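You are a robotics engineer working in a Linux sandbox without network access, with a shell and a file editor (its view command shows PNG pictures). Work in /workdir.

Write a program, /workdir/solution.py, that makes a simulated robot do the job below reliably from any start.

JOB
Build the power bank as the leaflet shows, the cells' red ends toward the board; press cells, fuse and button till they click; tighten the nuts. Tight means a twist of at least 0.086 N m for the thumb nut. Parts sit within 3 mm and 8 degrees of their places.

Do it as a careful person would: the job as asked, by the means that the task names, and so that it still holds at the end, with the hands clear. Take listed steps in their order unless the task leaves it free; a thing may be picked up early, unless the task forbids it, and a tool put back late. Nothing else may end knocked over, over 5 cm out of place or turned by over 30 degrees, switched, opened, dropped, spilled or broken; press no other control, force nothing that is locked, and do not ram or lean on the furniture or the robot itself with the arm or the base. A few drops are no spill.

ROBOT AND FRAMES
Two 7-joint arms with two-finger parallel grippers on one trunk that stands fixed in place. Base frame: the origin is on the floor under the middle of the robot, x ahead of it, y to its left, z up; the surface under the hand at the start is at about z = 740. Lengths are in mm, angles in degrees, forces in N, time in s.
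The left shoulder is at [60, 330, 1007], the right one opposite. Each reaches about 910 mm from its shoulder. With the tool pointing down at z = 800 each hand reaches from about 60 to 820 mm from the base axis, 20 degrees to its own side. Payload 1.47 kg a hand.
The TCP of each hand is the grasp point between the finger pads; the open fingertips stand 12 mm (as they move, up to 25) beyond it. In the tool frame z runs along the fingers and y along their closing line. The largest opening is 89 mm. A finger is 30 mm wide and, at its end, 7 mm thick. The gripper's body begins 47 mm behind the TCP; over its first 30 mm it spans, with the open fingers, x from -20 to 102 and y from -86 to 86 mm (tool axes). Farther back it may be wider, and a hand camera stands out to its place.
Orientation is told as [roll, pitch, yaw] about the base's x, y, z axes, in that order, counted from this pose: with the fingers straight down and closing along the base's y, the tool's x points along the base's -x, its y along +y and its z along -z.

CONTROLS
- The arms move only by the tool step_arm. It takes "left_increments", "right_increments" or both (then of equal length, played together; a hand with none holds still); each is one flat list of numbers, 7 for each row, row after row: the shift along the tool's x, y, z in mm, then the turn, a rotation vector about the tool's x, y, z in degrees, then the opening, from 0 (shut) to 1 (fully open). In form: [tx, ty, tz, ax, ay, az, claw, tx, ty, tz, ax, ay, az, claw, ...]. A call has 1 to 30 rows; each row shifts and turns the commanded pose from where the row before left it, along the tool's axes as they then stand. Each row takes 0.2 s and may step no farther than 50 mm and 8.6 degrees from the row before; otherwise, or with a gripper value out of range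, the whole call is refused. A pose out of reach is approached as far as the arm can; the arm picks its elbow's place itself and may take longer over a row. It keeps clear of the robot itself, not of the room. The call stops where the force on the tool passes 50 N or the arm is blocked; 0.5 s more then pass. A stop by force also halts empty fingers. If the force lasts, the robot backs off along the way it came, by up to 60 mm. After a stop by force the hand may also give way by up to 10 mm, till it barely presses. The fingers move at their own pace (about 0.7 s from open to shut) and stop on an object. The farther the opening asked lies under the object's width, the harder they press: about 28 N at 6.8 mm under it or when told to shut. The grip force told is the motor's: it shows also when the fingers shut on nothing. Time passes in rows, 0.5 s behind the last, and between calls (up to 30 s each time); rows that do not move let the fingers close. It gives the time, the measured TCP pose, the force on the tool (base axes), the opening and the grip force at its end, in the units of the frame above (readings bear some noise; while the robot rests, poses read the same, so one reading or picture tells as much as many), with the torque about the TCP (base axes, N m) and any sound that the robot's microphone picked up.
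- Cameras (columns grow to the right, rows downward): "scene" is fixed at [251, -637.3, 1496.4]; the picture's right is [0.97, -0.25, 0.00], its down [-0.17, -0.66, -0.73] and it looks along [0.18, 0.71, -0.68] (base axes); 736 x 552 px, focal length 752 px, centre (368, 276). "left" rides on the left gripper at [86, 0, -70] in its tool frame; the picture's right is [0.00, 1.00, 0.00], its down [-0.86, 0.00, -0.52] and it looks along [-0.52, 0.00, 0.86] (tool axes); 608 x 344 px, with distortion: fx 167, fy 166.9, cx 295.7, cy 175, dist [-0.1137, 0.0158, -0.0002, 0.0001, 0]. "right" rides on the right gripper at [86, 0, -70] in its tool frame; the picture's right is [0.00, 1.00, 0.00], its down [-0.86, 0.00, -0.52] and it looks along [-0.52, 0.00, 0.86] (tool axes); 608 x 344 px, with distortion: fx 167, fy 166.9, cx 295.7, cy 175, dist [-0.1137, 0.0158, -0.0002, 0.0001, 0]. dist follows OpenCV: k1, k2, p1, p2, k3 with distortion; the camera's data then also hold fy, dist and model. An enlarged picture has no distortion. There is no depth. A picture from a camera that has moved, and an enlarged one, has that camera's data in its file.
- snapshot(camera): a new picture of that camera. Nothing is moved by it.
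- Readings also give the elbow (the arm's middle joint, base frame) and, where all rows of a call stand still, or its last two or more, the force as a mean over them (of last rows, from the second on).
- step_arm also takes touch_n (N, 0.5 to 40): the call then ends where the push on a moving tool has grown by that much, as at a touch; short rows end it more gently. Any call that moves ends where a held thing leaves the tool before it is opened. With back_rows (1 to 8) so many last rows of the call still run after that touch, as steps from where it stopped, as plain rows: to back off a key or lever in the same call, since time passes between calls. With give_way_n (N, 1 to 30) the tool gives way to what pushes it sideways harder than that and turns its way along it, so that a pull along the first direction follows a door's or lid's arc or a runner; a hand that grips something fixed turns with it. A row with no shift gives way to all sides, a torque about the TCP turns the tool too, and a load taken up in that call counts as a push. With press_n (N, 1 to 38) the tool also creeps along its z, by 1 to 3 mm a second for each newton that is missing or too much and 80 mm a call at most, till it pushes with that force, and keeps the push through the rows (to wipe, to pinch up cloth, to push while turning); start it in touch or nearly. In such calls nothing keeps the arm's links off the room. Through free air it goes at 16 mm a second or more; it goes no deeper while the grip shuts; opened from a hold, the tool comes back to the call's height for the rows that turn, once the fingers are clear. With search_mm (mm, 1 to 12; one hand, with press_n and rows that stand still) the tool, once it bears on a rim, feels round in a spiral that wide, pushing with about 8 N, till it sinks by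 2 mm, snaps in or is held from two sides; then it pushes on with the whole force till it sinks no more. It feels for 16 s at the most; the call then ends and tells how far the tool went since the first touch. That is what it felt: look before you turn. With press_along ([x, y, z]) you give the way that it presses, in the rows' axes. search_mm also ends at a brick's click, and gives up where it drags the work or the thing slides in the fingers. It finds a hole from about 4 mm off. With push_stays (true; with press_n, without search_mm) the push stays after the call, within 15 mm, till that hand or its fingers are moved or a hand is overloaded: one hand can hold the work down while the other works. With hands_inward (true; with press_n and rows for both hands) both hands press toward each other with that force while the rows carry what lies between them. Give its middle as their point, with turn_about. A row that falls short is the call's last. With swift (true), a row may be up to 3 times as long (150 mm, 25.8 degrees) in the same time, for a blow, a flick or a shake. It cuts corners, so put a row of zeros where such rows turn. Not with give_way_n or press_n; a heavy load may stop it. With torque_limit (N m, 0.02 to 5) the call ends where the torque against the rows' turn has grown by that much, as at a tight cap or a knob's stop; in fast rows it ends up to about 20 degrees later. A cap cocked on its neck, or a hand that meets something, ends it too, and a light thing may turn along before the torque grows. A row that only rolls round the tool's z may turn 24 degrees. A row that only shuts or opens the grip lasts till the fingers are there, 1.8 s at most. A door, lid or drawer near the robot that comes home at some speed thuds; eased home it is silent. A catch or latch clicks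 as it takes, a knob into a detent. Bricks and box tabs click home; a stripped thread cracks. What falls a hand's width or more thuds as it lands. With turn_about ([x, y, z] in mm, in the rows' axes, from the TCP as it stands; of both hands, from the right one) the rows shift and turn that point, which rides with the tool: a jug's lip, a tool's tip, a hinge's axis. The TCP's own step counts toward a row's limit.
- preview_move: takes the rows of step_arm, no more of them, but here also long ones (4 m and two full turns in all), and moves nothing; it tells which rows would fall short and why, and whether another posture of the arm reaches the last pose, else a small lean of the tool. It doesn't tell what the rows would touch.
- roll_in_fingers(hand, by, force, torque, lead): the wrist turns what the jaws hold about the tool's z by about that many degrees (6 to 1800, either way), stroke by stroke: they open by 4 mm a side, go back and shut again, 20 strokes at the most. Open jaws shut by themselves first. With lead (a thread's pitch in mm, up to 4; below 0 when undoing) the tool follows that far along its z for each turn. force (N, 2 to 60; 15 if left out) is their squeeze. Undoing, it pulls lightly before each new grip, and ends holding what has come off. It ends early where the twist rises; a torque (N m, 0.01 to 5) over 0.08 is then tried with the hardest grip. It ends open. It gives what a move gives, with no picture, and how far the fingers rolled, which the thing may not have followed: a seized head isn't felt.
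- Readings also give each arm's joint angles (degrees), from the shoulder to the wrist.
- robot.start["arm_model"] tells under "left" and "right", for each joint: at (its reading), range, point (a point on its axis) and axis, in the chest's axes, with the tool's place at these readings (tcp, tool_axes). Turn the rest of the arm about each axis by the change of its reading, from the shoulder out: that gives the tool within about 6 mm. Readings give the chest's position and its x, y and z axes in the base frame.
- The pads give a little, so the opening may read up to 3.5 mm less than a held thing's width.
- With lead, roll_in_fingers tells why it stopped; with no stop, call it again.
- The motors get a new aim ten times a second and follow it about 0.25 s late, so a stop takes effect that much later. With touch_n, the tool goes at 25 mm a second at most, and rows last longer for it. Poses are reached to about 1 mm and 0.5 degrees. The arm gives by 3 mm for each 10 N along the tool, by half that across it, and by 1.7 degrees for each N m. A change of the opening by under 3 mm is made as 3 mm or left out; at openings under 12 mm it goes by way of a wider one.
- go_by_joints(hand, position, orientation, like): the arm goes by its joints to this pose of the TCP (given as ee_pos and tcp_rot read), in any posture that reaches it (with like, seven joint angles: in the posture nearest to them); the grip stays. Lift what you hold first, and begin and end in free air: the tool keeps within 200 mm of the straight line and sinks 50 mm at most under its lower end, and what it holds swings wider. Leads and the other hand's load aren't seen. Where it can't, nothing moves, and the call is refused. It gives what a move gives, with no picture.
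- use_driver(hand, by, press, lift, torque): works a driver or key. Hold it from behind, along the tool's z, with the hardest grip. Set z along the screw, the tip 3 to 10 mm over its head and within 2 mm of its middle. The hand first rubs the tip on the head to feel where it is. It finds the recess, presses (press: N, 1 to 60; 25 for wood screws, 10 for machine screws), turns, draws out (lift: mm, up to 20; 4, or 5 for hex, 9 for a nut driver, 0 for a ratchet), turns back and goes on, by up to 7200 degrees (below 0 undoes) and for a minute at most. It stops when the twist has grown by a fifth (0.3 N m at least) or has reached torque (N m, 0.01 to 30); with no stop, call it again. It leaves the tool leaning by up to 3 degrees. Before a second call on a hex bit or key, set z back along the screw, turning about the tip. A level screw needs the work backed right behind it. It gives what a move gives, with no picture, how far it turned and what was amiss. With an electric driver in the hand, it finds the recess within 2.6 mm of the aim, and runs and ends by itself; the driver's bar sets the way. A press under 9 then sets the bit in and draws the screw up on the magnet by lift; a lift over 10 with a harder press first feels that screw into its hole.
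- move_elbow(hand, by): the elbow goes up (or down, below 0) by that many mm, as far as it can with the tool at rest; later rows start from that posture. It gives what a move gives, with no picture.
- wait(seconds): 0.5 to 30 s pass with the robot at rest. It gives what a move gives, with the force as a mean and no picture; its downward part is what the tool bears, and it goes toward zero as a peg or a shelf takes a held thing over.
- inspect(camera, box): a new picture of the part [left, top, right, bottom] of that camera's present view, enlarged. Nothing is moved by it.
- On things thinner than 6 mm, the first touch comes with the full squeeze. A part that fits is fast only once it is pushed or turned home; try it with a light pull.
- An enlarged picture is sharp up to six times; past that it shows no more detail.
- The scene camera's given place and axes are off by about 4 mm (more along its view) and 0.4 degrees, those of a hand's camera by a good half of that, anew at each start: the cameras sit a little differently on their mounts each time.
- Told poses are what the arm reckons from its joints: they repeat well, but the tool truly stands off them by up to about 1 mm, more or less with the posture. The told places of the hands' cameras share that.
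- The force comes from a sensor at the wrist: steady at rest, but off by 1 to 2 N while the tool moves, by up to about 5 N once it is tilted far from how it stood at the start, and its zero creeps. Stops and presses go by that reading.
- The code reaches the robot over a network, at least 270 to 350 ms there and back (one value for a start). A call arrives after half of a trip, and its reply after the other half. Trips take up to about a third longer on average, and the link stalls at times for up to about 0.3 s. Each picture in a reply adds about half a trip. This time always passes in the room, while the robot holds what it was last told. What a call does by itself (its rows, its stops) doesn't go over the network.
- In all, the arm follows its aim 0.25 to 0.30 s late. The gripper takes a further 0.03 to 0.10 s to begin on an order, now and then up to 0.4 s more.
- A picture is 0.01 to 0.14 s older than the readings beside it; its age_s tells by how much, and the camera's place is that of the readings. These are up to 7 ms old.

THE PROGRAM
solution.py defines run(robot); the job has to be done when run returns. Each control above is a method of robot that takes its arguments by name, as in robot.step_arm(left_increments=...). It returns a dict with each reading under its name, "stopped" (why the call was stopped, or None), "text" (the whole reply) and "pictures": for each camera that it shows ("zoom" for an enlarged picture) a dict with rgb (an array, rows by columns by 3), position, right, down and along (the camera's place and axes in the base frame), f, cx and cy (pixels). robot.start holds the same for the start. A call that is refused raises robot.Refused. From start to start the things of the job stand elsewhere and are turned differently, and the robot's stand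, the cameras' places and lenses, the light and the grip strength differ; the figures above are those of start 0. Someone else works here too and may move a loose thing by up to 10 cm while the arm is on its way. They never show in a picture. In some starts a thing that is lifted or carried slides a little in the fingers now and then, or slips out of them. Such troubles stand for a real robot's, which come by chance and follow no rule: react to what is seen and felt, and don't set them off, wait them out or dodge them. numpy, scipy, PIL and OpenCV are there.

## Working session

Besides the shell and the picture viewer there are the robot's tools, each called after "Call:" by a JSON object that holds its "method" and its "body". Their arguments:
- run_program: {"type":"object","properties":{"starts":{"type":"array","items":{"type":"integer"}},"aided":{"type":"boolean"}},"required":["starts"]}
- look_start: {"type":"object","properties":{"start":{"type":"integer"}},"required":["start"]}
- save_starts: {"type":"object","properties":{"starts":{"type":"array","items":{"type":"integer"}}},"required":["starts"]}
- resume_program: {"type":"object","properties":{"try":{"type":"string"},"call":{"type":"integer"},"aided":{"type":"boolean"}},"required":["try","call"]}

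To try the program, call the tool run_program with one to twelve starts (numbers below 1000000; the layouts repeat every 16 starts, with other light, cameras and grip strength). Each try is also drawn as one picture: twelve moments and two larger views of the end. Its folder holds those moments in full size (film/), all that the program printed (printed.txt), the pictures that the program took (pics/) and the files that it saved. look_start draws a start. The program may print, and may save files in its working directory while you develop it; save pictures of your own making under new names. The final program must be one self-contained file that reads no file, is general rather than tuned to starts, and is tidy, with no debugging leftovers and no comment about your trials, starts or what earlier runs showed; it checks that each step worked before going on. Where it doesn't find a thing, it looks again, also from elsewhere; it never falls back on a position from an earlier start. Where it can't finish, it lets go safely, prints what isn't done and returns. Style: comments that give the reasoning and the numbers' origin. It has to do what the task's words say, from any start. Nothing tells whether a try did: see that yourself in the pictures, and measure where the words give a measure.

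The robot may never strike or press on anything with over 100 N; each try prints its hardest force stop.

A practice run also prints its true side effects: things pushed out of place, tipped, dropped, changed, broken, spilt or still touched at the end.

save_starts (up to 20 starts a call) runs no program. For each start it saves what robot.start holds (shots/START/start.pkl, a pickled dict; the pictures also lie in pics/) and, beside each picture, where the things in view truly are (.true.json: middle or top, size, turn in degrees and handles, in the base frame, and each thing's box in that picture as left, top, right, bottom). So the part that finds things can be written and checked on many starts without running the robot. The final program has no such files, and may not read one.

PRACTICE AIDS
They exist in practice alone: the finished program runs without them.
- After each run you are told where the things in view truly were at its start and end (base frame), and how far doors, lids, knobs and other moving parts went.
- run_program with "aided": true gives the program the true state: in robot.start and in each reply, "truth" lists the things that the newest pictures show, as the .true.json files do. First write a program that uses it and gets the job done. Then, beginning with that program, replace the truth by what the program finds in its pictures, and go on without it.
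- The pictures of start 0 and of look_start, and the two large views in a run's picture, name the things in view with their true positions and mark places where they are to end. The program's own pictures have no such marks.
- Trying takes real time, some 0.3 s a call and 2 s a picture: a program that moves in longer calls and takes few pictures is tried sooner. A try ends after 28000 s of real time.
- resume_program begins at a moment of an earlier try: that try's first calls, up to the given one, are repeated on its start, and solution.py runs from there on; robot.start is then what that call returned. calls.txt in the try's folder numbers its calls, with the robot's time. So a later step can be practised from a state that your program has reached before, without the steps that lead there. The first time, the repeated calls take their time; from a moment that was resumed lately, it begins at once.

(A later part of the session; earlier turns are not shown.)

```bash
cd /workdir && sed -n 1,350p sol/07_job.py
```

```text
# ---------------------------------------------------------------- the job

# The outermost points of the gripper and its camera, in the tool's frame.
HAND = np.array([(x, side * y, z) for x, y, z in ((108, 28, -47), (20, 86, -47), (-20, 86, -47), (15, 22, 25), (-15, 22, 25))
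                 for side in (-1, 1)], float)


@dataclass
class Grasp:
    cost: float
    arm: Arm
    grip: Grip
    tool: np.ndarray
    opening: float
    part: np.ndarray  # the part's pose, out of its symmetric ones, that the grip refers to
    blocked: bool = False  # a finger is likely to land on something


def squared(pose_in_hand, grip):
    """A part's pose between the pads once they have centred and aligned it."""
    across = pose_in_hand[:3, :3] @ grip.across
    return pose(pose_in_hand[:3, 3] * [1, 0, 1], swivel(across, Y * np.sign(across[1])) @ pose_in_hand[:3, :3])


class Job:
    def __init__(self, robot):
        self.arms = [Arm(robot, "right"), Arm(robot, "left")]
        self.robot, self.done, self.surveys = robot, [], 0
        self.bench, self.leaflet_x = None, np.inf
        self.hints = []   # places to look at first for the present step's part
        self.failed = []  # grasps on it that came to nothing
        self.drags = 0    # how often it was dragged
        self.laid = []    # places where parts were set down
        self.slots = []   # places where plates stood in their rack
        self.fast = set()  # steps whose part needs no more pushing or turning

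    def other(self, arm):
        return self.arms[arm is self.arms[0]]

    def intrusion(self, T):
        """How far the hand comes too near to the leaflet, which leans back by 31 degrees from its foot."""
        points = carry(T, HAND)
        return max(0.0, (points[:, 0] - (self.leaflet_x - 8 + 0.55 * (points[:, 2] - TABLE_Z))).max())

    def strain(self, arm, T):
        return np.inf if self.intrusion(T) else arm.strain(T)

    def go(self, arm, goal, opening=None):
        self.other(arm).park()
        arm.travel(goal, opening)

    def built(self, arm, but=None):
        """The models of what has been put together so far, with their poses."""
        things = [(CASE, arm.case)] + [(step.kind.model, arm.case @ step.seat) for step in self.done]
        return [thing for thing in things if thing[0] is not but]

    # ------------------------------------------------------------ getting to know the place

    def survey(self):
        """Maps the bench from high up; each time from another place, as glare and shadows depend on it."""
        x, views = (500, 400, 590)[self.surveys % 3], []
        self.surveys += 1
        for arm in self.arms:
            arm.rise()
        for arm in sorted(self.arms, key=lambda a: a.parked):
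            arm.travel(tool_at(x, 200 * arm.side, 1040, 90 * arm.side), OPEN)
        for arm in self.arms:
            own = [arm.eye.look([(a, b * arm.side, TABLE_Z) for a in xs for b in ys])
                   for xs in ((160, 520), (500, 860)) for ys in ((-10, 200), (190, 400))]
            if arm.eye.table_colour is None:
                arm.eye.table_colour = table_colour(own)
            views += own
        self.bench = Bench(views)

    def find_kit(self):
        for _ in range(3):
            self.survey()
            case = self.bench.case_guess()
            if case is not None:
                self.leaflet_x = self.bench.leaflet_foot(case)
                note("case", case[:3, 3], "leaflet", self.leaflet_x)  # dev
                with suppress(Setback):
                    for arm in self.arms:
                        case = self.calibrate(arm, case)
                    return
        raise Stuck("the case was not found")

    def calibrate(self, arm, case):
        """Corrects the arm's camera from four sides of the case, and feels how high the case's rim is."""
        views = []
        for roll, height in ((-120, 165), (-40, 95), (40, 165), (120, 95))[::1 if arm.joints[6] < 0 else -1]:
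            heading = bearing(case[:3, 3] - arm.shoulder)
            self.go(arm, tool_at(*case[:2, 3], TABLE_Z + height, heading + arm.side * (roll + 180)), OPEN)
            views.append(arm.eye.look(square(carry(case, (0, 0, 20)), 60)))
        fits = [[find_case(case @ at(yaw=yaw), view, rough=True) for view in views] for yaw in (0, 180)]
        fits = max(fits, key=lambda both: sum(fit.match for fit in both))  # which end is the board's
        middle = np.median([fit.pose[:3, 3] for fit in fits], 0)
        case = at(*middle[:2], TABLE_Z, bearing(sum(fit.pose[:3, 0] for fit in fits)))
        case = calibrate(arm.eye, views, fits, case)
        fits = [find_case(case, view) for view in views]
        if np.median([fit.match for fit in fits]) < 0.45:
            raise Setback("the case could not be made out")
        note("cal fits", [round(f.match, 2) for f in fits], case[:3, 3], bearing(case[:3, 0]))  # dev
        rim = carry(case, (-26.5, 24, RIM + fingertip(0)))
        touch = min((tool_at(*rim, bearing(case[:3, 0]) + yaw) for yaw in (0, 180)), key=arm.strain)
        arm.travel(arm.above(touch), 0)
        if not arm.feel(raised(touch, -5), 11):
            raise Setback("the case is not where it was seen")
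        arm.table_z = TABLE_Z + arm.tool[2, 3] - rim[2]
        arm.rise()
        arm.case = calibrate(arm.eye, views, fits, raised(case, arm.table_z - case[2, 3]))
        note("calibrated", arm.hand, arm.table_z, six(arm.eye.correction), six(arm.case))  # dev
        return case

    # ------------------------------------------------------------ finding a part and a way to grip it

    def look_down(self, kind, point, arms):
        """Two views: one from straight above, for the room round a part, and one from aside, for depth and free of glare."""
        height, half = (190, 125) if kind is COVERS else (115, 62)
        options = []
        for arm, yaw, short in product(arms, range(0, 360, 15), (0, 40, 80)):
            over = tool_at(*point[:2], TABLE_Z + height, yaw)
            T = at(*(-short * unit(arm.wrist(over) * [1, 1, 0]))) @ over @ at(x=-86)  # the camera rides 86 mm aside
            cost = self.strain(arm, T) + 0.3 * arm.parked + 3 * arm.shortfall(over).any() + short / 20
            for rank, aside in enumerate((at(x=86), at(30, 85), at(30, -85))):
                options.append((cost + self.strain(arm, T @ aside) + 0.2 * ((rank - self.surveys + 1) % 3), arm, T, aside))
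        cost, arm, T, aside = min(options, key=lambda o: o[0])
        views = []
        for goal in (T, T @ aside) if cost < np.inf else ():
            self.go(arm, goal, OPEN)
            views.append(arm.eye.look(square((*point[:2], TABLE_Z), half)))
        return arm, views

    def spot(self, step, point, arms):
        """Looks for a loose part near the point; gives the arm that saw it, its pose and the views, or None."""
        kind = step.kind
        arm, views = self.look_down(kind, point, arms)
        built, seat = self.built(arm), arm.case @ step.seat
        seen = [view.behind(built) for view in views]
        fits = parts_near(kind, point, seen, arm.table_z)
        if seen and span(point, seat[:3, 3]) < 25:
            fits = sorted([near_seat(kind, seat, seen, arm.table_z), *fits],
                          key=lambda fit: span(fit.pose[:3, 3], point) / 100 - fit.match)
        for fit in fits:
            for view in seen: note("spot", kind.name, six(fit.pose), fit.match, view=view, fits=[(kind.shown(fit.pose), fit.pose)])  # dev
            around_it = built[:1] if kind is FUSES and self.seat_under(arm, kind, fit.pose) else built  # its holder is solid here
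            if fit.pose[0, 3] < self.leaflet_x - 5 and genuine(kind, fit, seen, arm.table_z, around_it):
                return arm, fit.pose, views
        return None

    def locate(self, step):
        """Follows the hints and then the map's leads; when they run out, maps the bench anew."""
        case, last = self.arms[0].case, None
        for fresh in range(4):
            if fresh:
                self.survey()
            leads = self.bench.leads_for(step.kind)
            leads[:] = sorted((p for p in leads if p[0] < self.leaflet_x - 5), key=lambda p: over_case(case, p, 6))
            if last is not None and leads:  # most likely it is the one nearest to where it was missed
                leads.insert(0, leads.pop(int(np.argmin([span(p, last) for p in leads[:4]]))))
            if last is not None and over_case(case, last, 20):  # the map shows little of what has fallen in there
                self.hints = [last]
            for _ in range(len(self.hints) + min(len(leads), 5)):
                point = self.hints.pop() if self.hints else leads.pop(0)
                found = self.spot(step, point, self.arms)
                if found and span(found[1][:3, 3], point) > 35:  # the views show too little of what is round it
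                    found = self.spot(step, found[1][:3, 3], self.arms) or found
                if found:
                    leads[:] = [p for p in leads if span(p, found[1][:3, 3]) > 15]
                    return found
                last = point if last is None else last
                if not fresh:
                    break
        raise Stuck(f"no {step.kind.name} was found")

    def seat_strain(self, arm, step, hold):
        """The least strain with which a part that is held so goes into its seat, and its turn there."""
        tools = [(step.seat @ S @ hold, S) for S in step.kind.symmetries()]
        return min(((self.strain(arm, arm.case @ T) if abs(T[0, 3]) < step.widest else np.inf, S) for T, S in tools),
                   key=lambda o: o[0])

    def grasps(self, step, T, arms):
        """All grasps that the arms can do on a part at T, with their costs, obstacles aside."""
        kind = step.kind
        for grip in kind.grips:
            parts = [T @ S for S in kind.symmetries()]
            upward = [P[2, :3] @ grip.up for P in parts]
            parts = [P for P, up in zip(parts, upward) if up > max(0.75, max(upward) - 1e-3 - (1 - max(upward)) * (grip.up[2] > 0))]
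            for arm in arms if parts else []:
                for hold, cost in grip.holds():
                    if grip.use == "seat":
                        cost += self.seat_strain(arm, step, hold)[0]
                    elif grip.then and grip.then.use == "seat":
                        cost += min(self.seat_strain(self.other(arm), step, h)[0] for h, _ in grip.then.holds())
                    # Any grip will do to shift a part to where a better one can be had.
                    use = "shift" if cost == np.inf else grip.use
                    cost = (0.5 if cost == np.inf else cost) + 4 * (use == "shift")
                    for P in parts:
                        tool, lean = self.leaning(arm, P, hold, grip.width)
                        total = cost + self.strain(arm, tool) + lean
                        if total < np.inf and (use == "shift" or not lean):
                            yield Grasp(total, arm, replace(grip, use=use), tool, 0, P)

    def leaning(self, arm, part, hold, width):
        """The tool's pose, and a cost. Out of an upright tool's range, or near the leaflet, it leans about the part:
        straight back, or better about the closing line, which keeps both pads level."""
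        tool, tip = part @ hold, fingertip(width)
        shift = arm.shortfall(tool) - 2 * self.intrusion(tool) * X  # the wrist gives way twice as far as the hand
        pivot = at(x=np.clip(inverse(hold)[0, 3], -13, 13), z=tip)
        corners = [(x, y, tip) for x in (-15, 15) for y in (-width / 2 - 10, width / 2 + 10)]
        options = [(tool, 0.0)]
        for way in (unit(shift), tool[:3, 0] * np.sign(tool[:3, 0] @ shift)) if shift.any() else ():
            least = np.degrees(shift @ shift / (way @ shift + 1e-9) / (WRIST + tip))
            for angle in np.arange(min(least, 25) + 0.5, 24, 2):
                leant = nudged(tool @ pivot, np.array([0, 0, 0, *(angle * unit(np.cross(UP, way)))])) @ inverse(pivot)
                leant = raised(leant, max(0.0, arm.table_z + 0.2 - carry(leant, corners)[:, 2].min()))
                if self.strain(arm, leant) < np.inf:
                    lost, askew = (leant @ pivot - tool @ pivot)[2, 3], np.degrees(abs(leant[2, 1] - tool[2, 1]))
                    options.append((leant, 0.1 + angle / 20 + lost + askew / 2))
                    break
        return min(options, key=lambda o: self.strain(arm, o[0]) + o[1])

    def plan(self, step, T, relief, arms, present):
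        """The best grasp that leaves the fingers clear of what lies round the part."""
        best = None
        for grasp in sorted(self.grasps(step, T, arms), key=lambda g: g.cost):
            if best and grasp.cost > best.cost:
                break
            grasp.cost += 0.6 * (grasp.arm is not present)
            # What stopped the fingers once will do so wherever they come down on the same ground.
            tried = [old.opening for old in self.failed if abs(old.tool[:3, 0] @ grasp.tool[:3, 0]) > 0.97
                     and (np.abs(carry(inverse(old.tool), grasp.tool[:3, 3])[:2]) < (14, 5)).all()]
            for gap, tight in ((4.5, 0), (2.8, 0.4), (1.6, 1.0)):
                opening = max(grasp.grip.width + 2 * gap, 12.5)  # narrower openings are reached by way of a wide one
                hits, near = (relief.buried(carry(grasp.tool, finger_soles(grasp.grip.width, opening, margin))).sum()
                              for margin in (0, 2))
                cost = grasp.cost + tight + min(near, 20) / 25 + (5 + hits / 10 if hits > 3 else hits / 2)
                cost += sum(6 if opening > old - 1 else 2 for old in tried)  # narrower fingers may yet get by
                if best is None or cost < best.cost:
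                    best = replace(grasp, cost=cost, opening=opening, blocked=hits > 3 or bool(tried))
        if best is None:
            raise Setback("it lies so that no hand can take it")
        note("plan", best.arm.hand, best.grip.use, best.cost, best.opening, best.tool[:3, 3], tool_yaw(best.tool), relief=(relief, best))  # dev
        return best

    def relief(self, arm, kind, T, views):
        return Relief(views[0], kind, T, self.bench, arm.table_z, self.built(arm), self.slots)

    def aim_at(self, step, grasp, arm, T, views):
        """Brings the grasp's hand over the part that this arm saw at T. Gives the grasp anew, measured from there."""
        def best_grasp():
            return self.plan(step, T, self.relief(arm, kind, T, views), [arm], arm)

        kind = step.kind
        if grasp.arm is not arm:
            arm, T, views = self.spot(step, T[:3, 3], [grasp.arm]) or (grasp.arm, T, views)
            grasp = best_grasp()
        for _ in range(3):
            hover = self.hover(arm, grasp.tool)
            self.go(arm, hover, grasp.opening)
            views = views[:2] + [arm.eye.look(np.vstack([carry(T, kind.model.corners), square(T[:3, 3], 30)]))]
            seen = [view.behind(self.built(arm)) for view in views]
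            if seen[-1].hidden(carry(T, kind.model.points)).mean() > 0.6:  # behind the case's wall
                break
            T = measure(kind, T, seen, arm.table_z).pose
            # The told poses differ a little from posture to posture, and the part may just have been moved:
            # so the last view has the last word.
            fit = refine(kind.shown(T), T, seen[-1:], (1, 1, 0.05, 0.05, 0.05, 0.3))
            note("measure", six(T), six(fit.pose), fit.match, colour_share(kind, fit.pose, seen[-1:]), view=seen[-1], fits=[(kind.shown(T), fit.pose)])  # dev
            if fit.match < 0.25 or (fit.match < 0.6 and colour_share(kind, fit.pose, seen[-1:]) < 0.3):
                raise Setback("it is no longer where it was")
            T = fit.pose
            grasp = best_grasp()
            off = inverse(hover) @ self.hover(arm, grasp.tool)
            if span(off[:3, 3], (0, 0)) < 13 and np.linalg.norm(rotation_vector(off[:3, :3])) < 32:
                break
        return grasp

    @staticmethod
    def hover(arm, tool):
        return backed(tool, max(CARRY_Z - arm.lowest(tool), 35) / -tool[2, 2])

    # ------------------------------------------------------------ handling a part

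    def take(self, kind, grasp):
        arm = grasp.arm
        if abs(grasp.opening - arm.asked) > 0.1:
            arm.grip(OPEN if abs(grasp.opening - arm.asked) < 3.2 and grasp.opening > 60 else grasp.opening + 8)
            arm.grip(grasp.opening)
        way = arm.left(grasp.tool)
        arm.follow(between(arm.aim, backed(grasp.tool, way - 4), 10))
        # The edge of a lying plate is so low that the fingers ride over it unless they rest on the table.
        deeper = 2.5 * (kind.model is PLATE and grasp.grip.up is Y)
        left = arm.feel(backed(grasp.tool, -deeper), 4 + deeper)
        self.failed.append(grasp)
        if left > 1.8 + deeper:
            raise Setback("the fingers met something on the way down")
        if left and not deeper:
            arm.move(backed(arm.tool, 1.0))
        self.close(arm, kind, grasp.grip, grasp.part)
        self.failed.pop()
        arm.move(self.hover(arm, arm.aim), 20)

    @staticmethod
    def close(arm, kind, grip, T):
        arm.grip(0)
        # The pads give a little, and a part that is only shifted may turn between them.
        if not grip.width - min(7 if grip.use == "shift" else 3.5, grip.width / 2) < arm.opening < grip.width + 2:
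            arm.grip(max(grip.width, arm.opening) + 9)
            raise Setback("the fingers did not close on it as they should")
        arm.held = Held(kind.model, squared(inverse(arm.aim) @ T, grip))

    def set_down(self, arm, step):
        """Lays the held part on a free place, turned so that a hand can go on with it from there."""
        kind, plan = step.kind, self.bench.plan
        flat = kind.level(pose(arm.aim[:3, 3], swivel(arm.aim[:3, 2], -UP) @ arm.aim[:3, :3]) @ arm.held.pose)
        flat[2, 3] += arm.table_z - kind.foot(flat)
        places = np.array([plan.place(*index) for index in np.argwhere(self.bench.room[::5, ::5] > 22) * 5])
        half = max(np.ptp(kind.model.corners[:, 0]) / 2 - 8, 0)
        used = sum(np.linalg.norm(places - place, axis=1) < 50 for place in self.laid[-3:])  # the map doesn't show those
        options = []
        for yaw in range(0, 360, 20):
            along = half * (turn(z=yaw) @ flat[:3, 0])
            room = np.min([plan.read(self.bench.room, places + t * along) for t in (-1, 0, 1)], 0)
            merit = np.minimum(room, 45) - np.hypot(places[:, 0] - 430, places[:, 1]) / 20 - 100 * used
            options += [(merit[i], pose((*places[i, :2], flat[2, 3]), turn(z=yaw) @ flat[:3, :3])) for i in merit.argsort()[-12:]]
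        places = [T for _, T in sorted(options, key=lambda o: -o[0]) if self.strain(arm, T @ inverse(arm.held.pose)) < 1]
        if not places:
            raise Stuck(f"there is no free place for the {kind.name}")
        T = next((T for T in places if any(g.grip.use != "shift" and g.cost < 1.5 for g in self.grasps(step, T, self.arms))),
                 places[0])
        tool = T @ inverse(arm.held.pose)
        note("set down", six(T))  # dev
        self.go(arm, self.hover(arm, tool))
        arm.feel(backed(tool, -3), 12)
        arm.grip(max(arm.opening + 8, 12.5))
        arm.move(self.hover(arm, arm.aim), 20)
        self.hints = [T[:3, 3]]
        self.laid.append(T[:3, 3])

    def drag(self, arm, step, T, relief):
        """Where a flat part leaves no room for both fingers, their shut tips press on it and draw it to a place
        and a turn at which it can be gripped. Tells whether there was a way."""
        def hits(points, path):
            return max(0, relief.buried(np.vstack([carry(P, points) for P in path])).sum() - 3)

        kind, middle, sole = step.kind, T[:3, 3], finger_soles(0, 0, 1)
        flat = kind.level(T)
        flat[2, 3] += arm.table_z - kind.foot(flat)
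        thickness = np.ptp(carry(flat, kind.model.corners)[:, 2])
```

```bash
cd /workdir && sed -n 350,700p sol/07_job.py
```

```text
        thickness = np.ptp(carry(flat, kind.model.corners)[:, 2])
        if thickness > 12 or over_case(arm.case, middle):
            return False
        edges = kind.model.points[::3]
        body = edges[~relief.buried(carry(raised(T, 1), edges))]  # the rest touches what it leans on or lies under
        ways = sorted((distance * turn(z=heading) @ X for heading in range(0, 360, 15) for distance in (15, 30, 45)),
                      key=lambda way: 5 * hits(body, between(raised(T, 1), at(*way + UP) @ T, 3)) ** 0.5 - relief.room(middle + way))
        ends = [(nudged(flat, np.array([*way, 0, 0, twist])), twist) for way in ways[:5] for twist in both_ways(25, 50)]
        tools = []
        for yaw, x, y in product(range(0, 360, 15), both_ways(6, 12, 17), both_ways(5, 9)):
            tool = tool_at(*middle, yaw) @ at(x, y)
            under = carry(inverse(tool) @ T, np.vstack([edges, edges / 2]))
            under = under[(np.abs(under[:, :2]) < (13, 5)).all(1)]  # well within the shut tips' 30 by 14 mm
            if len(under) > len(edges) / 5 and self.strain(arm, tool) < np.inf:
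                tools.append(tool @ at(z=under[:, 2].min() - fingertip(0)))
        tools = sorted((tool for tool in tools if not hits(sole, [tool])),
                       key=lambda tool: self.strain(arm, tool) + span(tool[:3, 3], middle) / 10)
        for end, twist in sorted(ends, key=lambda e: self.plan(step, e[0], relief, self.arms, arm).cost + abs(e[1]) / 25):
            for tool in tools[:60]:
                last = at(*end[:2, 3], yaw=twist) @ at(*-middle[:2]) @ tool
                path = [tool] + between(tool, last, 4)
                last[2, 3] = arm.table_z + thickness + fingertip(0)  # by then it lies flat
                if self.strain(arm, last) < np.inf and not hits(sole, path + [last]):
                    note("drag", six(T), six(end), tool[:3, 3], tool_yaw(tool))  # dev
                    self.go(arm, self.hover(arm, tool), 0)
                    arm.feel(raised(tool, -3), 9)
                    arm.press(6)
                    arm.press(6, [arm.aim @ inverse(tool) @ P for P in path])
                    arm.rise()
                    self.hints = [end[:3, 3]]
                    return True
        return False

    def hand_over(self, giver, step, grip):
        """Gives a part a quarter turn: the hands meet at a right angle, each leaning by 45 degrees."""
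        kind, taker, side = step.kind, self.other(giver), giver.side
        x = giver.case[0, 3]
        place = np.array([x + (75 if x < 480 else -75), 0, TABLE_Z + 120])  # beside the case, in case it should fall
        part = pose(place, frame((0, side, -1), (0, -side, -1)) @ giver.held.pose[:3, :3])
        giver.travel(part @ inverse(giver.held.pose))
        part = giver.tool @ giver.held.pose
        options = [(taker.strain(part @ S @ hold) + (self.seat_strain(taker, step, hold)[0] if grip.use == "seat" else 0),
                    S, hold) for S in kind.symmetries() for hold, _ in grip.holds()
                   if carry(S, grip.up) @ grip.up > 0.99 and abs(carry(S, grip.across) @ grip.across) > 0.99]
        _, S, hold = min(options, key=lambda o: o[0])
        part, views = part @ S, []
        for stand_off in (at(-35, 0, -65), at(0, 0, -20)):
            goal = part @ hold @ stand_off
            taker.follow(between(taker.aim, goal, 20) + [goal]) if views else taker.travel(goal, grip.width + 12)
            views.append(taker.eye.look(part[:3, 3] + 25 * np.vstack([np.eye(3), -np.eye(3)]))
                         .behind([(fingers(giver.opening), giver.tool @ at(z=-1))]))
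        axes = giver.tool[:3, :3]
        T, _ = search(kind.model, around(part, (3, 3, 3, 0, 0, 0), (0.75,) * 6, axes), views, 0.8)
        fit = refine(kind.model, T, views, (2, 2, 2, 0.7, 3, 0.7), part, axes)
        note("offered", six(inverse(part) @ fit.pose), fit.match, view=views[0], fits=[(kind.model, fit.pose)])  # dev
        note("offered", view=views[1], fits=[(kind.model, fit.pose)])  # dev
        if fit.match < 0.25:
            raise Setback("it was not seen in the other hand")
        goal = fit.pose @ hold
        taker.move(backed(goal, 12))
        if taker.feel(goal, 6) > 2:
            raise Setback("the second hand met something")
        self.close(taker, kind, grip, fit.pose)
        giver.grip(giver.opening + 12)
        giver.move(backed(giver.aim, 60))
        giver.park()
        return taker

    # ------------------------------------------------------------ seating a part

    def sight(self, arm, step, view):
        """The step's seat as this view shows it. The case has play in its jig, so it is measured each time."""
        seat = arm.case @ step.seat
        if step.kind is NUTS:  # the cover hides the case, but the studs stand out
            stud = pose((*seat[:2, 3], arm.case[2, 3]), arm.tool[:3, :3] @ DOWN)
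            T, _ = search(STUD, around(stud, (3, 3, 0, 0, 0, 0), (0.3,) * 6), [view], 0.4)
            fit = refine(STUD, T, [view], (3, 3, 0.1, 0.1, 0.1, 0.1), stud, windows=(0.6, 0.4, 0.3))
            seat[:2, 3] = fit.pose[:2, 3]
            model = STUD  # dev
        elif step.kind in (FUSES, CAPS):  # the board has play on its pegs
            board, view = arm.case @ BOARD_SEAT, view.behind(self.built(arm, BOARD))
            T, _ = search(BOARD, around(board, (2.5, 2.5, 0, 0, 0, 2), (0.5, 0.5, 1, 1, 1, 1)), [view], 0.6)
            fit = refine(BOARD, T, [view], (3, 3, 0.3, 0.1, 0.1, 2), board)
            seat = fit.pose @ inverse(BOARD_SEAT) @ step.seat
            model = BOARD  # dev
        else:
            fit = find_case(arm.case, view.behind(self.built(arm, CASE)))
            arm.case = fit.pose if fit.match > 0.3 else arm.case
            seat = arm.case @ step.seat
            model = CASE  # dev
        note("sight", six(fit.pose), fit.match, fit.spread[:3], view=view if model is STUD else view.behind(self.built(arm, model)), fits=[(model, fit.pose)])  # dev
        if fit.match < 0.3:
            raise Setback("its seat could not be made out")
        return seat

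    def beside_case(self, arm, goal):
        """A place level with goal but over the table, so that what slips on the way there does not fall into the case."""
        here, there = (carry(inverse(arm.case), T[:3, 3]) for T in (arm.aim, goal))
        ways = [at(*(arm.case[:3, 0] * (x - there[0]))) @ goal for x in np.copysign(65, here[0]) * np.array([1, -1])]
        return next((T for T in ways if self.strain(arm, T) < np.inf), goal)

    def look_in(self, arm, step, S):
        """One view shows both the held part and its seat. Gives the tool's pose that brings them together."""
        kind, held = step.kind, arm.held
        seat = arm.case @ step.seat @ S
        goal = arm.above(seat @ inverse(held.pose), CARRY_Z + 12 * (kind is NUTS))
        if kind is COVERS:  # it would hide the case
            goal = at(*(75 * seat[:2, 1])) @ goal
        elif not over_case(arm.case, arm.aim[:3, 3], 45):
            self.go(arm, self.beside_case(arm, goal))
        self.go(arm, goal)
        points = np.vstack([square(seat[:3, 3], 105 if kind is COVERS else 12 if kind is NUTS else 30),
                            carry(arm.tool @ held.pose, kind.model.corners)])
        view = arm.eye.look(points)
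        # Across the pads it lies where they are, and along them where it was gripped; it may have slid down.
        T, axes = view.tool @ held.pose, view.tool[:3, :3]
        slid, _ = search(kind.model, around(T, (0, 0.5, 6, 0, 0, 0), (0.5,) * 6, axes), [view], 0.6)
        fit = refine(kind.model, slid, [view], (0.6 if kind is COVERS else 0.2, 0.3, 2, 0.03, 0.1, 0.03), T, axes)
        note("in hand", six(held.pose), six(inverse(view.tool) @ fit.pose), fit.match, view=view, fits=[(kind.model, fit.pose)])  # dev
        if fit.match < 0.2:
            raise Setback("it has turned in the fingers")
        held.pose = inverse(view.tool) @ fit.pose
        return self.sight(arm, step, view.behind([(kind.model, view.tool @ held.pose)])) @ S @ inverse(held.pose)

    def put_in(self, arm, step):
        """Lowers the held part into its seat; where it catches, looks again and tries a little aside."""
        kind, arm.clicked = step.kind, False
        hold = inverse(arm.held.pose)
        S = self.seat_strain(arm, step, hold)[1]
        if kind is NUTS:  # with the wrist wound up for a long first stroke
            S = min(kind.symmetries(), key=lambda S: abs(arm.roll(arm.case @ step.seat @ S @ hold) - 120 * arm.side))
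        for aside in ((0, 0), (0, 0), (0.7, 0), (-0.7, 0), (0, 0.7), (0, -0.7), (1.4, 0), (-1.4, 0)):
            home = self.look_in(arm, step, S) @ at(*aside)
            end = raised(home, max(-2.0, arm.case[2, 3] + step.lowest_tip + fingertip(arm.opening) - home[2, 3]))
            arm.follow(between(arm.aim, raised(home, arm.left(home) - 4), 20))
            arm.feel(end, kind.slack + 10)
            note("lowered", arm.left(home), (inverse(home) @ arm.tool)[:3, 3])  # dev
            if kind is NUTS and arm.left(home) > kind.slack:  # it stands on the stud's tip
                arm.press(6, search_mm=2)
            if min(arm.left(home), arm.left(end)) > (1.0 if step.lowest_tip else kind.slack):
                continue
            if kind is FUSES and not self.start_fuse(arm):
                continue
            # The fuse and the cap would topple if they were let go before they are in.
            if kind not in (FUSES, CAPS) or self.click(arm, step) or (kind is FUSES and -5 < arm.left(home) < 2.5):
                return home @ arm.held.pose
        raise Setback("it would not go into its seat")

    @staticmethod
    def start_fuse(arm):
        """Tips the board with the blades, leans with it, and feels whether they enter the slot."""
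        arm.press(4)
        tips = arm.aim @ arm.held.pose @ at(z=FUSE.corners[:, 2].min())
        lean = np.append([0, 0, 0], BOARD_TIP * (arm.case @ BOARD_HINGE)[:3, 1])
        arm.press(4, [nudged(tips, lean * t) @ inverse(tips) @ arm.aim for t in np.linspace(0.2, 1, 5)])
        start = arm.tool
        arm.press(14)
        note("fuse sank", -arm.left(start), (inverse(start) @ arm.tool)[:3, 3])  # dev
        if arm.clicked or arm.left(start) < -1.2:  # on the holder's top it sinks by 0.6 mm at most, in the slot by 1.7
            return True
        arm.move(backed(arm.aim, 12))  # a harder push would squeeze it out of the fingers
        return False

    def click(self, arm, step):
        """Pushes harder and harder till the part clicks, then eases off. Tells whether it did."""
        for force in step.kind.forces:
            if not arm.clicked:
                arm.press(force)
        arm.press(2)
        return arm.clicked

    def over_seat(self, arm, point):
        """The tool at this point, closing across the case, whichever way round is nearer."""
        return min((tool_at(*point, bearing(arm.case[:3, 0]) + yaw) for yaw in (-90, 90)),
                   key=lambda T: arm.strain(T) + abs(wrap(tool_yaw(T) - tool_yaw(arm.aim))) / 90)

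    def push(self, arm, step, T):
        """Pushes a part that lies in its seat home with the shut fingertips; if it won't go, a little further along."""
        height = carry(T, step.kind.model.corners)[:, 2].max() + fingertip(0)
        top = self.over_seat(arm, (*(T[:2, 3] - step.inset * arm.case[:2, 0]), height))
        arm.follow(between(arm.aim, raised(arm.aim, max(1.0, 35 - arm.left(top))), 14))
        arm.grip(0)
        for along in (0, 6, -6):
            arm.move(raised(top @ at(x=along), 12 if along else arm.left(top) - 2))
            if arm.feel(raised(top @ at(x=along), -4), 11) > step.kind.slack + 4:
                break
            if self.click(arm, step):
                return
        raise Setback("it did not click")

    def tighten(self, arm):
        """To a margin over the 0.086 N m asked. The thread is M4, 0.7 mm a turn, so six turns take the nut home."""
        if arm.held:  # till its thread has caught, it falls off as soon as it is let go
            arm.press(4, [arm.aim @ at(yaw=angle) for angle in range(8, 241, 8)])
            arm.grip(arm.opening + 8)
        stud = arm.tool[:2, 3]
        for height in (7.5, 5.5, 5, 5):  # of the fingertips over the cover; they follow the nut down by 2 mm a call
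            start = tool_at(*stud, arm.case[2, 3] + COVER_TOP + height + fingertip(16), bearing(arm.wrist(arm.aim)) + 180)
            arm.glide(start)  # the middle of the wrist's range
            arm.move(start)
            reply = self.robot.roll_in_fingers(hand=arm.hand, by=1500, lead=0.7, torque=0.12)
            arm.read(reply)
            arm.aim, arm.asked = arm.tool, arm.opening
            if "torque asked" in (reply["stopped"] or ""):
                return
            if arm.opening < 20:
                arm.grip(25)
        raise Setback("it did not come tight")

    def check(self, arm, step):
        """Looks whether the part sits where it belongs."""
        kind, seat = step.kind, arm.case @ step.seat
        arm.asked = OPEN if kind is COVERS else arm.asked
        arm.rise()
        arm.travel(arm.above(tool_at(*seat[:3, 3], tool_yaw(arm.aim)), CARRY_Z + 15), OPEN)
        view = arm.eye.look(square(seat[:3, 3], 105 if kind is COVERS else 35))
        if kind not in (COVERS, NUTS):
            seat = self.sight(arm, step, view.behind([(kind.model, seat)]))
        view = view.behind(self.built(arm))
        T, _ = search(kind.model, around(seat, (2, 2, 0, 0, 0, 2), (0.5, 0.5, 1, 1, 1, 1)), [view], 0.6)
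        fit = refine(kind.model, T, [view], (2, 2, 0.3, 0.5, 0.5, 2), seat)
        note("check", six(inverse(seat) @ fit.pose), fit.match, colour_share(kind, fit.pose, [view]), view=view, fits=[(kind.model, fit.pose)])  # dev
        if fit.match < 0.25 or span(fit.pose[:3, 3], seat[:3, 3]) > (3.5 if kind is NUTS else 2.5):
            raise Setback("it does not sit right")

    # ------------------------------------------------------------ going through the leaflet

    def seat_under(self, arm, kind, T):
        """The open step, if any, in whose seat a part at T lies: it may have been left there or fallen into it."""
        for step in STEPS:
            if step.kind.model is kind.model and step not in self.done:
                highest = kind.slack if kind.forces or kind is NUTS else 2
                for off in (inverse(arm.case @ step.seat @ S) @ T for S in kind.symmetries()):
                    if (span(off[:3, 3], (0, 0)) < 3 and -3 < off[2, 3] < highest
                            and np.linalg.norm(rotation_vector(off[:3, :3])) < 7 + 180 / 24 * (kind.axis is not None)):
                        return step
        return None

    def finish_in_place(self, arm, step, T):
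        """Makes a part fast that was found in its seat."""
        if step not in self.fast and (step.kind.forces or step.kind is NUTS):
            tool = self.over_seat(arm, T[:3, 3])
            arm.travel(arm.above(tool), 25)
            arm.clicked = False
            if step.kind is NUTS:
                arm.feel(raised(tool, fingertip(25) - 1), 5)
                self.tighten(arm)
            else:
                self.push(arm, step, T)
            self.fast.add(step)

    def advance(self, step):
        """One round of work: the step's part is fitted, or else laid where a better grip on it can be had."""
        kind = step.kind
        arm, T, views = self.locate(step)
        self.hints = [T[:3, 3]]
        own = self.seat_under(arm, kind, T)
        if own:
            note("found in seat", STEPS.index(own))  # dev
            self.finish_in_place(arm, own, T)
            return self.done.append(own)
        self.fast.discard(step)
        if kind.shown(T) is SLOTTED_PLATE:
            self.slots.append(T[:3, 3])
        relief = self.relief(arm, kind, T, views)
        grasp = self.plan(step, T, relief, self.arms, arm)
        if grasp.blocked and self.drags < 4:
            self.drags += 1
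            if self.drag(arm, step, T, relief):
                return
        grasp = self.aim_at(step, grasp, arm, T, views)
        self.take(kind, grasp)
        arm, use = grasp.arm, grasp.grip.use
        if use == "turn":
            arm, use = self.hand_over(arm, step, grasp.grip.then), grasp.grip.then.use
        if use == "shift":
            return self.set_down(arm, step)
        T = self.put_in(arm, step)
        self.hints = [T[:3, 3]]
        if kind is NUTS:
            self.tighten(arm)
        else:
            arm.grip(max(arm.opening + (10 if kind is COVERS else 5.5), 12.5))
        if kind is CELLS:  # the fingers are too thick to reach down beside it
            self.push(arm, step, T)
        if kind.forces and not arm.clicked:  # a part that was held askew may click as it is let go
            raise Setback("it did not click")
        self.fast.add(step)
        self.check(arm, step)
        self.done.append(step)

    def let_go(self, step):
        """After a setback: hands apart and up, and what they still hold laid down."""
        for arm in self.arms:
            if arm.held and arm.opening < 1:
                arm.held = None
            if arm.aim[2, 2] > -0.8 and not arm.held:
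                arm.move(backed(arm.aim, 50))
            arm.rise()
        for arm in self.arms:
            if arm.held:
                self.set_down(arm, step)

    def do(self, step):
        self.hints, self.failed, self.drags, setback = [], [], 0, False
        for _ in range(14):
            try:
                if setback:
                    self.let_go(step)
                    setback = False
                self.advance(step)
                if step in self.done:
                    return
            except Setback as trouble:
                print(f"{step.kind.name}: {trouble}")
                note("SETBACK", trouble); dev_setback()  # dev
                setback = True
                if isinstance(trouble, Dropped):
                    self.hints = [trouble.place]
        raise Stuck(f"the {step.kind.name} could not be fitted")

    def open_steps(self):
        return [step for step in STEPS if step not in self.done]

    def build(self):
        self.find_kit()
        while self.open_steps():
            checkpoint(self)  # dev
            self.do(self.open_steps()[0])

    def withdraw(self):
        for step in self.open_steps()[:1]:
            self.let_go(step)
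        for arm in sorted(self.arms, key=lambda a: a.aim[2, 3]):
            arm.park()


def run(robot):
    robot = Recorder(robot)  # dev
    job = Job(robot)
    restore(job)  # dev
    for work in (job.build, job.withdraw):
        try:
            work()
        except (Stuck, Setback, robot.Refused) as trouble:
            print(f"Stopped: {trouble}.")
    missing = ", ".join(step.kind.name for step in job.open_steps())
    print(f"Not done: {missing}." if missing else "The power bank is built.")
```

```bash
cd /workdir && cat sol/05_kit.py
```

```text
# ---------------------------------------------------------------- the kit and the leaflet

@dataclass
class Rest:
    """A way in which a part can lie: the axis that is up, the one along its length, and its size from above."""
    up: np.ndarray
    along: np.ndarray
    length: float
    width: float
    round: bool = False
    ground: str = "table"  # what it most likely lies on

    def axes(self, yaw):
        return turn(z=yaw) @ frame(self.along, self.up).T


@dataclass
class Grip:
    """A way to hold a part: to seat it, to turn it upright by way of the other hand, or just to shift it."""
    use: str
    up: np.ndarray      # the part's axis that points at the hand
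    across: np.ndarray  # the one along which the fingers close
    width: float
    middles: tuple      # where the fingers' middle may lie along across x up, the best first
    tips: tuple         # where their tips may lie along up, the best first
    then: "Grip" = None  # how the other hand takes over a part that is turned
    aside: float = 0.0  # where the middle of the width lies along across
    cost: float = 0.0   # for being less sure than others

    def holds(self):
        """The tool's poses in the part's frame, each with a cost."""
        side = np.cross(self.across, self.up)
        for middle in self.middles:
            for rank, tip in enumerate(self.tips):
                place = middle * side + (tip + fingertip(self.width)) * self.up + self.aside * self.across
                for x in (side, -side):
                    if self.then is None or x @ self.then.up < 0:  # the other hand comes from the side without a camera
                        cost = self.cost + (abs(middle) - abs(self.middles[0])) / 20 + rank * 0.3
                        yield pose(place, frame(x, -self.up)), cost


@dataclass(eq=False)
class Kind:
    name: str
    model: Model
    tint: str
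    rests: list
    grips: list
    turns: int          # how many turns about z leave it the same
    slack: float        # a part that stops higher than this over its seat has missed its guides
    forces: tuple = ()  # pushes to try, one after the other, till it clicks
    axis: np.ndarray = None  # if it is round about one
    stand: float = 0.0       # how high over the table its stand holds it upright

    def shown(self, T):
        """The model of what can be seen of it when it is left to itself at T."""
        return SLOTTED_PLATE if self.model is PLATE and T[2, 2] > 0.9 else self.model

    def symmetries(self):
        return [at(yaw=360 * i / self.turns) for i in range(self.turns)]

    def upright(self, T):
        """A lying round part looks the same however it is rolled: the roll that its rests and grips reckon with."""
        if self.axis is None or abs(T[2, :3] @ self.axis) > 0.7:
            return T
        along = T[:3, :3] @ self.axis
        return pose(T[:3, 3], frame(along, UP - along[2] * along) @ frame(self.axis, X if self.axis[2] else UP).T)

    def level(self, T):
        """The nearest pose in which it lies flat."""
        T = self.upright(T)
        up = T[:3, np.abs(T[2, :3]).argmax()]
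        return pose(T[:3, 3], swivel(up * np.sign(up[2]), UP) @ T[:3, :3])

    def foot(self, T):
        return carry(T, self.model.corners)[:, 2].min()


def swivel(a, b):
    """The least rotation that takes direction a to b."""
    normal = np.cross(a, b)
    return turn(*unit(normal) * np.degrees(np.arctan2(np.linalg.norm(normal), a @ b)))


def both_ways(*distances):
    return (0, *distances, *(-d for d in distances))


def plate_kind(tip):
    seat = Grip("seat", UP, Y, 3.1, (0,), (tip,))
    return Kind("contact plate", PLATE, "green", [Rest(UP, X, 49, 5, ground="wood"), Rest(Y, X, 49, 24)],
                [seat, Grip("turn", Y, X, 49, (-11,), (-0.8,), seat), Grip("shift", Y, X, 49, both_ways(10, 20), (-0.8,)),
                 Grip("shift", Y, UP, 24, both_ways(10, 20, 30), (-0.8,))], 2, 3.0, stand=3.0)


# A finger is 30 mm wide. To be turned, a part is held so that it sticks out beside the fingers
# by 5 to 9 mm, and the other hand takes it 1.5 mm less deep than that. A round part that has
# fallen upside down is turned twice: first onto its side, then upright.
PLATES = plate_kind(5.5)
END_PLATE = plate_kind(8.5)  # the fingers don't fit between the case's corner posts, so they stay over its rim
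CELLS = Kind("cell", CELL, "blue", [Rest(UP, X, 60, 18)],
             [Grip("seat", UP, Y, CELL_D, both_ways(6, 12), (-2.8, -1.4)),
              Grip("shift", UP, Y, CELL_D, (18, -18, 26, -26), (-2.8, -1.4)),
              Grip("shift", UP, X, 64.8, both_ways(10), (-3, 0))], 1, 4.0, (14, 22, 30, 36), X)
CLAMPS = Kind("cell clamp", CLAMP, "grey", [Rest(UP, X, 49, 14)],
              [Grip("seat", UP, Y, 14, both_ways(5), (-2.2,)),
               Grip("shift", UP, Y, 14, both_ways(12, 20, 28), (-2.2, 0)),
               Grip("shift", UP, X, 49, both_ways(8, 15), (-2.2, 0))], 2, 2.5)
BOARDS = Kind("circuit board", BOARD, "green", [Rest(UP, X, 46, 46)],
              [Grip("seat", UP, X, 16, (4,), (5.5,)),  # by the switch, clear of the fuse's holder
               Grip("shift", UP, X, 16, (12, 18), (5.5,)), Grip("shift", UP, Y, 30, both_ways(8, 14), (5.5,), aside=7),
               Grip("shift", UP, X, 21.7, (-24, -28), (5.5,), aside=1)], 1, 2.0)
FUSE_SEAT = Grip("seat", UP, X, 19, (11,), (0.5,))  # the fingers stand aside, clear of the case's wall
FUSES = Kind("fuse", FUSE, "orange", [Rest(Y, X, 19, 11)],
             [FUSE_SEAT, Grip("turn", Y, X, 19, (-16,), (-1.8,), FUSE_SEAT),
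              Grip("shift", Y, X, 19, both_ways(8, 14), (-1.8,)), Grip("shift", Y, X, 19, both_ways(8, 14), (0,), cost=2),
              # Askew by more than this, the pads meet its blades and flick it away.
              *(Grip("shift", Y, turn(y=angle) @ X, 20.7, both_ways(8), (-1.8,), cost=1.2) for angle in (-15, 15))],
             2, 8.0, (22, 28, 34))
CAP_SEAT = Grip("seat", UP, Y, 13, (0,), (1,))
CAPS = Kind("button cap", CAP, "red", [Rest(X, UP, 16, 13), Rest(UP, X, 13, 13, True)],
            [CAP_SEAT, Grip("shift", UP, Y, 13, both_ways(6, 11), (1,)),
             Grip("turn", X, Y, 13, (15.5,), (-4, -2), CAP_SEAT), Grip("shift", X, Y, 13, both_ways(8, 15), (-4, -2)),
             Grip("shift", X, UP, 16, both_ways(8, 14), (-4, 1)),
             Grip("turn", -UP, Y, 13, (13.5,), (-4, 0), Grip("shift", X, UP, 16, (0,), (2.8,))),
             Grip("shift", -UP, Y, 13, both_ways(6), (-4, 1))], 24, 2.8, (10, 16, 24), UP)
COVERS = Kind("cover", COVER, "clear", [Rest(UP, X, 224, 56)],
              [Grip("seat", UP, Y, 56, both_ways(15, 30), (-1.5,))], 1, 2.5, stand=14.0)
NUTS = Kind("thumb nut", NUT, "brass", [Rest(UP, X, 16, 16, True), Rest(X, UP, 11, 16)],
            [Grip("seat", UP, Y, 15.8, (0,), (-2.5, 0)), Grip("shift", UP, Y, 15.8, (6, -6, 11, -11), (-2.5, 2)),
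             Grip("turn", X, Y, 15.8, (14.8,), (-4.5, -2), Grip("shift", UP, Y, 15.8, (0,), (1.6,))),
             Grip("shift", X, Y, 15.8, both_ways(8, 14), (-4.5, -2)), Grip("shift", X, UP, 11, both_ways(8, 14), (-4.5, 0)),
             Grip("turn", -UP, Y, 15.8, (13.5,), (-4,), Grip("shift", X, UP, 11, (0,), (2.8,))),
             Grip("shift", -UP, Y, 15.8, both_ways(6), (-4, -1))], 24, 5.2, axis=UP)  # its thread starts 4 mm over its seat

BOARD_SEAT = at(0, BOARD_Y, BOARD_Z + 1, -90)
# The fuse's holder lies outside of the pegs that bear the board. So under a push the board tips about the line
# along two pegs' shoulders (this frame's y axis), till a corner meets the floor.
BOARD_HINGE, BOARD_TIP = at(11.6, -76.2, BOARD_Z, -25.9), 11
COVER_TOP = RIM + 5
STUD = Model([rod(0, 0, 4, (COVER_TOP - 3, STUD_TOP), "brass", rounding=(0, 1))], 0.5)


@dataclass(eq=False)
class Step:
    kind: Kind
    seat: np.ndarray        # the part's pose in the case
    lowest_tip: float = 0.0  # where the fingers must let it drop, how far down they may go
    widest: float = np.inf   # how far from the case's middle line the fingers may stand without meeting its wall
    inset: float = 0.0       # how far toward the case's -x the shut fingers push on it, to clear the wall


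# The leaflet's order. It leaves free whether the fuse or the cap comes first.
STEPS = [*(Step(PLATES, at(0, y, FLOOR + 12)) for y in PLATE_Y[:2]),
         Step(END_PLATE, at(0, PLATE_Y[2], FLOOR + 12), RIM + 0.3),
         *(Step(CELLS, at(x, y, FLOOR + CELL_D / 2, -90), RIM + 0.5) for y in BAY_Y for x in BAY_X),
         *(Step(CLAMPS, at(0, y, CELL_TOP + 3.7)) for y in BAY_Y),
         Step(BOARDS, BOARD_SEAT),
         Step(FUSES, BOARD_SEAT @ at(0.8, 16.8, 8.8 + 5.2), widest=12, inset=3),
         Step(CAPS, BOARD_SEAT @ at(0, 0, 13 + 8)),
         Step(COVERS, at(0, 0, RIM + 2.5, -90)),
         *(Step(NUTS, at(x, y, COVER_TOP + 5.5)) for x, y in STUDS)]


# ---------------------------------------------------------------- finding and measuring parts

def sightings(kind, views, low, high, table_z, step, least):
    """Places that look like such a part from above, best first: (score, pose, rest)."""
    found = []
    for rest in kind.rests:
        heights = kind.model.corners @ rest.up
        plan = Plan(views, low, high, table_z + 0.75 * np.ptp(heights), step, kind.tint)
        pattern = blot(kind.tint, rest.ground, rest.length, rest.width, rest.round)
        for score, point, yaw in plan.match(pattern, least, max(12, rest.length / 2)):
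            found.append((score, pose((*point[:2], table_z - heights.min()), rest.axes(yaw)), rest))
    return sorted(found, key=lambda f: -f[0])


def on_sight_line(T, view, rises):
    return [pose(view.slide(T[:3, 3], T[2, 3] + rise), T[:3, :3]) for rise in rises]


def recognise(kind, T, rest, views):
    """Fits a sighting in the first of the views, trying each way round and each height that it might lie at."""
    model, options, views = kind.shown(T), [], [view.bare() for view in views]
    spin = 0 if rest.round else 12 if rest.length < 100 else 3
    along = frame(T[:3, :3] @ rest.along, UP)
    # The plan tells the direction of a long part only, and never which end is which.
    for yaw in [0] if rest.round else range(0, 360, 180 if rest.length > 1.6 * rest.width else 90 if rest.length > 20 else 30):
        guess = pose(T[:3, 3], turn(z=yaw) @ T[:3, :3])
        for reach, step, width, some in ((6, 1.5, 1.5, views[:1]), (3, 1, 1.0, views[:1]), (2, 0.7, 0.8, views)):
            guess, _ = search(model, around(guess, (reach + rest.length / 25, reach, 0, 0, 0, spin * reach / 6),
                                            (step, step, 1, 1, 1, max(spin, 1) * step / 6), along), some, width)
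            rises = np.arange(0, 52, 1.5) + T[2, 3] - guess[2, 3]
            guess, score = search(model, on_sight_line(guess, views[0], rises), views, width)
        options.append((score, guess))
    return max(options, key=lambda o: o[0])[1]


def measure(kind, T, views, table_z):
    """Fits a part that lies near T, flat or leaning on something, in views from several places."""
    model, views = kind.shown(T), [view for view in views if view.inside(view.project(T[:3, 3]), 15)] or views
    tilts = [0 if abs(T[2, i]) > 0.7 or (kind.axis is not None and kind.axis[i]) else 27 for i in range(3)]
    leaning, _ = search(model, around(T, (0, 0, 0, *tilts), (1, 1, 1, 4.5, 4.5, 4.5), T[:3, :3]), views, 1.2)
    leaning, _ = search(model, around(leaning, (2, 2, 3, *np.sign(tilts) * 3), (1, 1, 1, 3, 3, 3), T[:3, :3]), views, 0.8)
    leaning = refine(model, leaning, views, (2, 2, 2, 4, 4, 4))
    flat = refine(model, kind.level(T), views, (2, 2, 2, 0.1, 0.1, 4))
    fits = [(leaning.match - 0.08, leaning), (flat.match, flat)]
    # Most likely it lies on the table, whose height was felt, or on its stand.
    sink = kind.foot(flat.pose) - table_z - (kind.stand if T[2, 2] > 0.9 else 0)
    if abs(sink) < 10:
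        lying, = on_sight_line(flat.pose, views[0], [-sink])
        lying, _ = search(model, around(lying, (1.5, 1.5, 0, 0, 0, 0), (0.5,) * 6), views, 0.6)
        lying = refine(model, lying, views, (2, 2, 0.25, 0.1, 0.1, 4))
        fits.append((lying.match + 0.1, lying))
    fit = max(fits, key=lambda f: f[0])[1]
    way_round = {CAPS: hole_down, NUTS: collar_down, COVERS: hole_ahead}.get(kind)
    fit.pose = kind.upright(way_round(fit.pose, views) if way_round else fit.pose)
    return fit


def parts_near(kind, point, views, table_z):
    """Fits of what looks like such a part in any of the views, the likeliest and nearest first."""
    reach, step = (130, 2) if kind is COVERS else (85, 1)
    found = [(score - span(T[:3, 3], point) / 100, T, rest, view) for view in views
             for score, T, rest in sightings(kind, [view], point[:2] - reach, point[:2] + reach, table_z, step, 0.35)[:6]]
    found.sort(key=lambda f: -f[0])
    for _ in range(4):
        same = [span(f[1][:3, 3], found[0][1][:3, 3]) < 10 for f in found]
        rivals = {id(rest): (T, rest, view) for (_, T, rest, view), near in zip(found[::-1], same[::-1]) if near}
        found = [f for f, near in zip(found, same) if not near]
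        fits = [measure(kind, recognise(kind, T, rest, sorted(views, key=lambda v: v is not view)), views, table_z)
                for T, rest, view in rivals.values()]
        if fits:
            yield max(fits, key=lambda fit: fit.match)


def near_seat(kind, seat, views, table_z):
    """The fit of a part that may stand in this seat, though not yet home."""
    half = kind.slack / 2
    T, _ = search(kind.shown(seat), around(raised(seat, half), (2, 2, half + 1, 0, 0, 0), (0.7,) * 6), views, 0.8)
    return measure(kind, T, views, table_z)


def hole_down(T, views):
    """The cap's pose with its hole at -z. Only that dark spot tells its ends apart."""
    facing = [T[:3, 2] @ unit(view.camera[:3, 3] - T[:3, 3]) for view in views]
    best = np.abs(facing).argmax()
    end, view = np.sign(facing[best]), views[best]
    if abs(facing[best]) < 0.25:
        return T
    spot, face = (np.median(sample(view.rgb[..., 0], view.project(carry(T, rod(0, 0, d, (0, 0)).corners(8 * end)))))
                  for d in (2, 8))
    note("cap end", facing, spot, face)  # dev
    return T if (spot < 0.8 * face) == (end < 0) else T @ pose(axes=turn(x=180))


def collar_down(T, views):
    """A standing nut's pose with its collar at -z. Upside down, the collar's flank shows as a dark arc on its face."""
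    if abs(T[2, 2]) < 0.7:
        return T
    upright, over = sorted((T, T @ pose(axes=turn(x=180))), key=lambda P: -P[2, 2])
    view = min(views, key=lambda v: unit(v.camera[:3, 3] - T[:3, 3])[2])  # the most slanting one
    angles = np.radians(bearing(view.camera[:3, 3] - T[:3, 3]) + np.arange(-50, 51, 5))
    arc = T[:3, 3] + 5 * np.column_stack([np.cos(angles), np.sin(angles), 0 * angles])
    light = np.array([sample(view.rgb[..., 0], view.project(arc + z * UP)).mean() for z in np.arange(3, 8.6, 0.5)]) + 1
    dip = min(light[i] / min(light[:i].max(), light[i + 1:].max()) for i in range(1, len(light) - 1))
    note("collar", dip)  # dev
    return over if dip < 0.8 else upright


def hole_ahead(T, views):
    """The cover's pose with the button's hole at +x: there its tint is missing in every view."""
    def tinted(P):
        ring = carry(P, rod(-BOARD_Y, 0, 8, (0, 0)).corners(0))
        return max(sample(view.tint("clear"), view.project(ring)).mean() for view in views)
    return min((T, T @ at(yaw=180)), key=tinted)


def spill(kind, T, views, tint):
    """How much of this colour lies just outside of the part's outline, on each of its sides."""
    outlines = [Outline(kind.shown(T), T, view) for view in views]
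    sides = np.concatenate([o.sides for o in outlines])
    outside = np.concatenate([sample(o.view.tint(tint), o.uv + 2 * o.scale * o.normal) for o in outlines])
    return [outside[sides == side].mean() for side in range(6) if (sides == side).sum() >= 5] or [1.0]


def over_case(case, point, margin=0):
    return bool((np.abs(carry(inverse(case), point)[:2]) < np.add((28, 112), margin)).all())


def genuine(kind, fit, views, table_z, built):
    """Whether a fit is the loose part itself, and not a piece of something else of its colour."""
    T = fit.pose
    if fit.match < 0.35 or colour_share(kind, T, views) < 0.4:
        return False
    if any(model.contains(carry(inverse(P) @ T, kind.model.points * 0.7)).mean() > 0.12 for model, P in built):
        return False
    if over_case(built[0][1], T[:3, 3], 10):  # all else that is there is known, but may share the part's colour
        return fit.match > 0.45 and kind.foot(T) > table_z + JIG_TOP - 2
    if max(spill(kind, T, views, kind.tint)) > 0.5:
        return False
    if kind is CLAMPS:  # the bars of the cover's stand look alike through the cover
        return min(spill(kind, T, views, "clear")) < 0.5 or kind.foot(T) > table_z + COVERS.stand
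    if kind.model is PLATE and fit.match < 0.65:  # a piece of the circuit board looks like a plate
        board = next(parts_near(BOARDS, T[:3, 3], views, table_z), None)
        return board is None or board.match < 0.35 or span(board.pose[:3, 3], T[:3, 3]) > 30
    return True


def colour_share(kind, T, views):
    """How much of the part's outline is filled with its colour, in the view with the least glare."""
    masks = [silhouette(kind.model, T, view) for view in views]
    return max(float(view.tint(kind.tint)[mask].sum()) / max(mask.sum(), 1) for view, mask in zip(views, masks))
```

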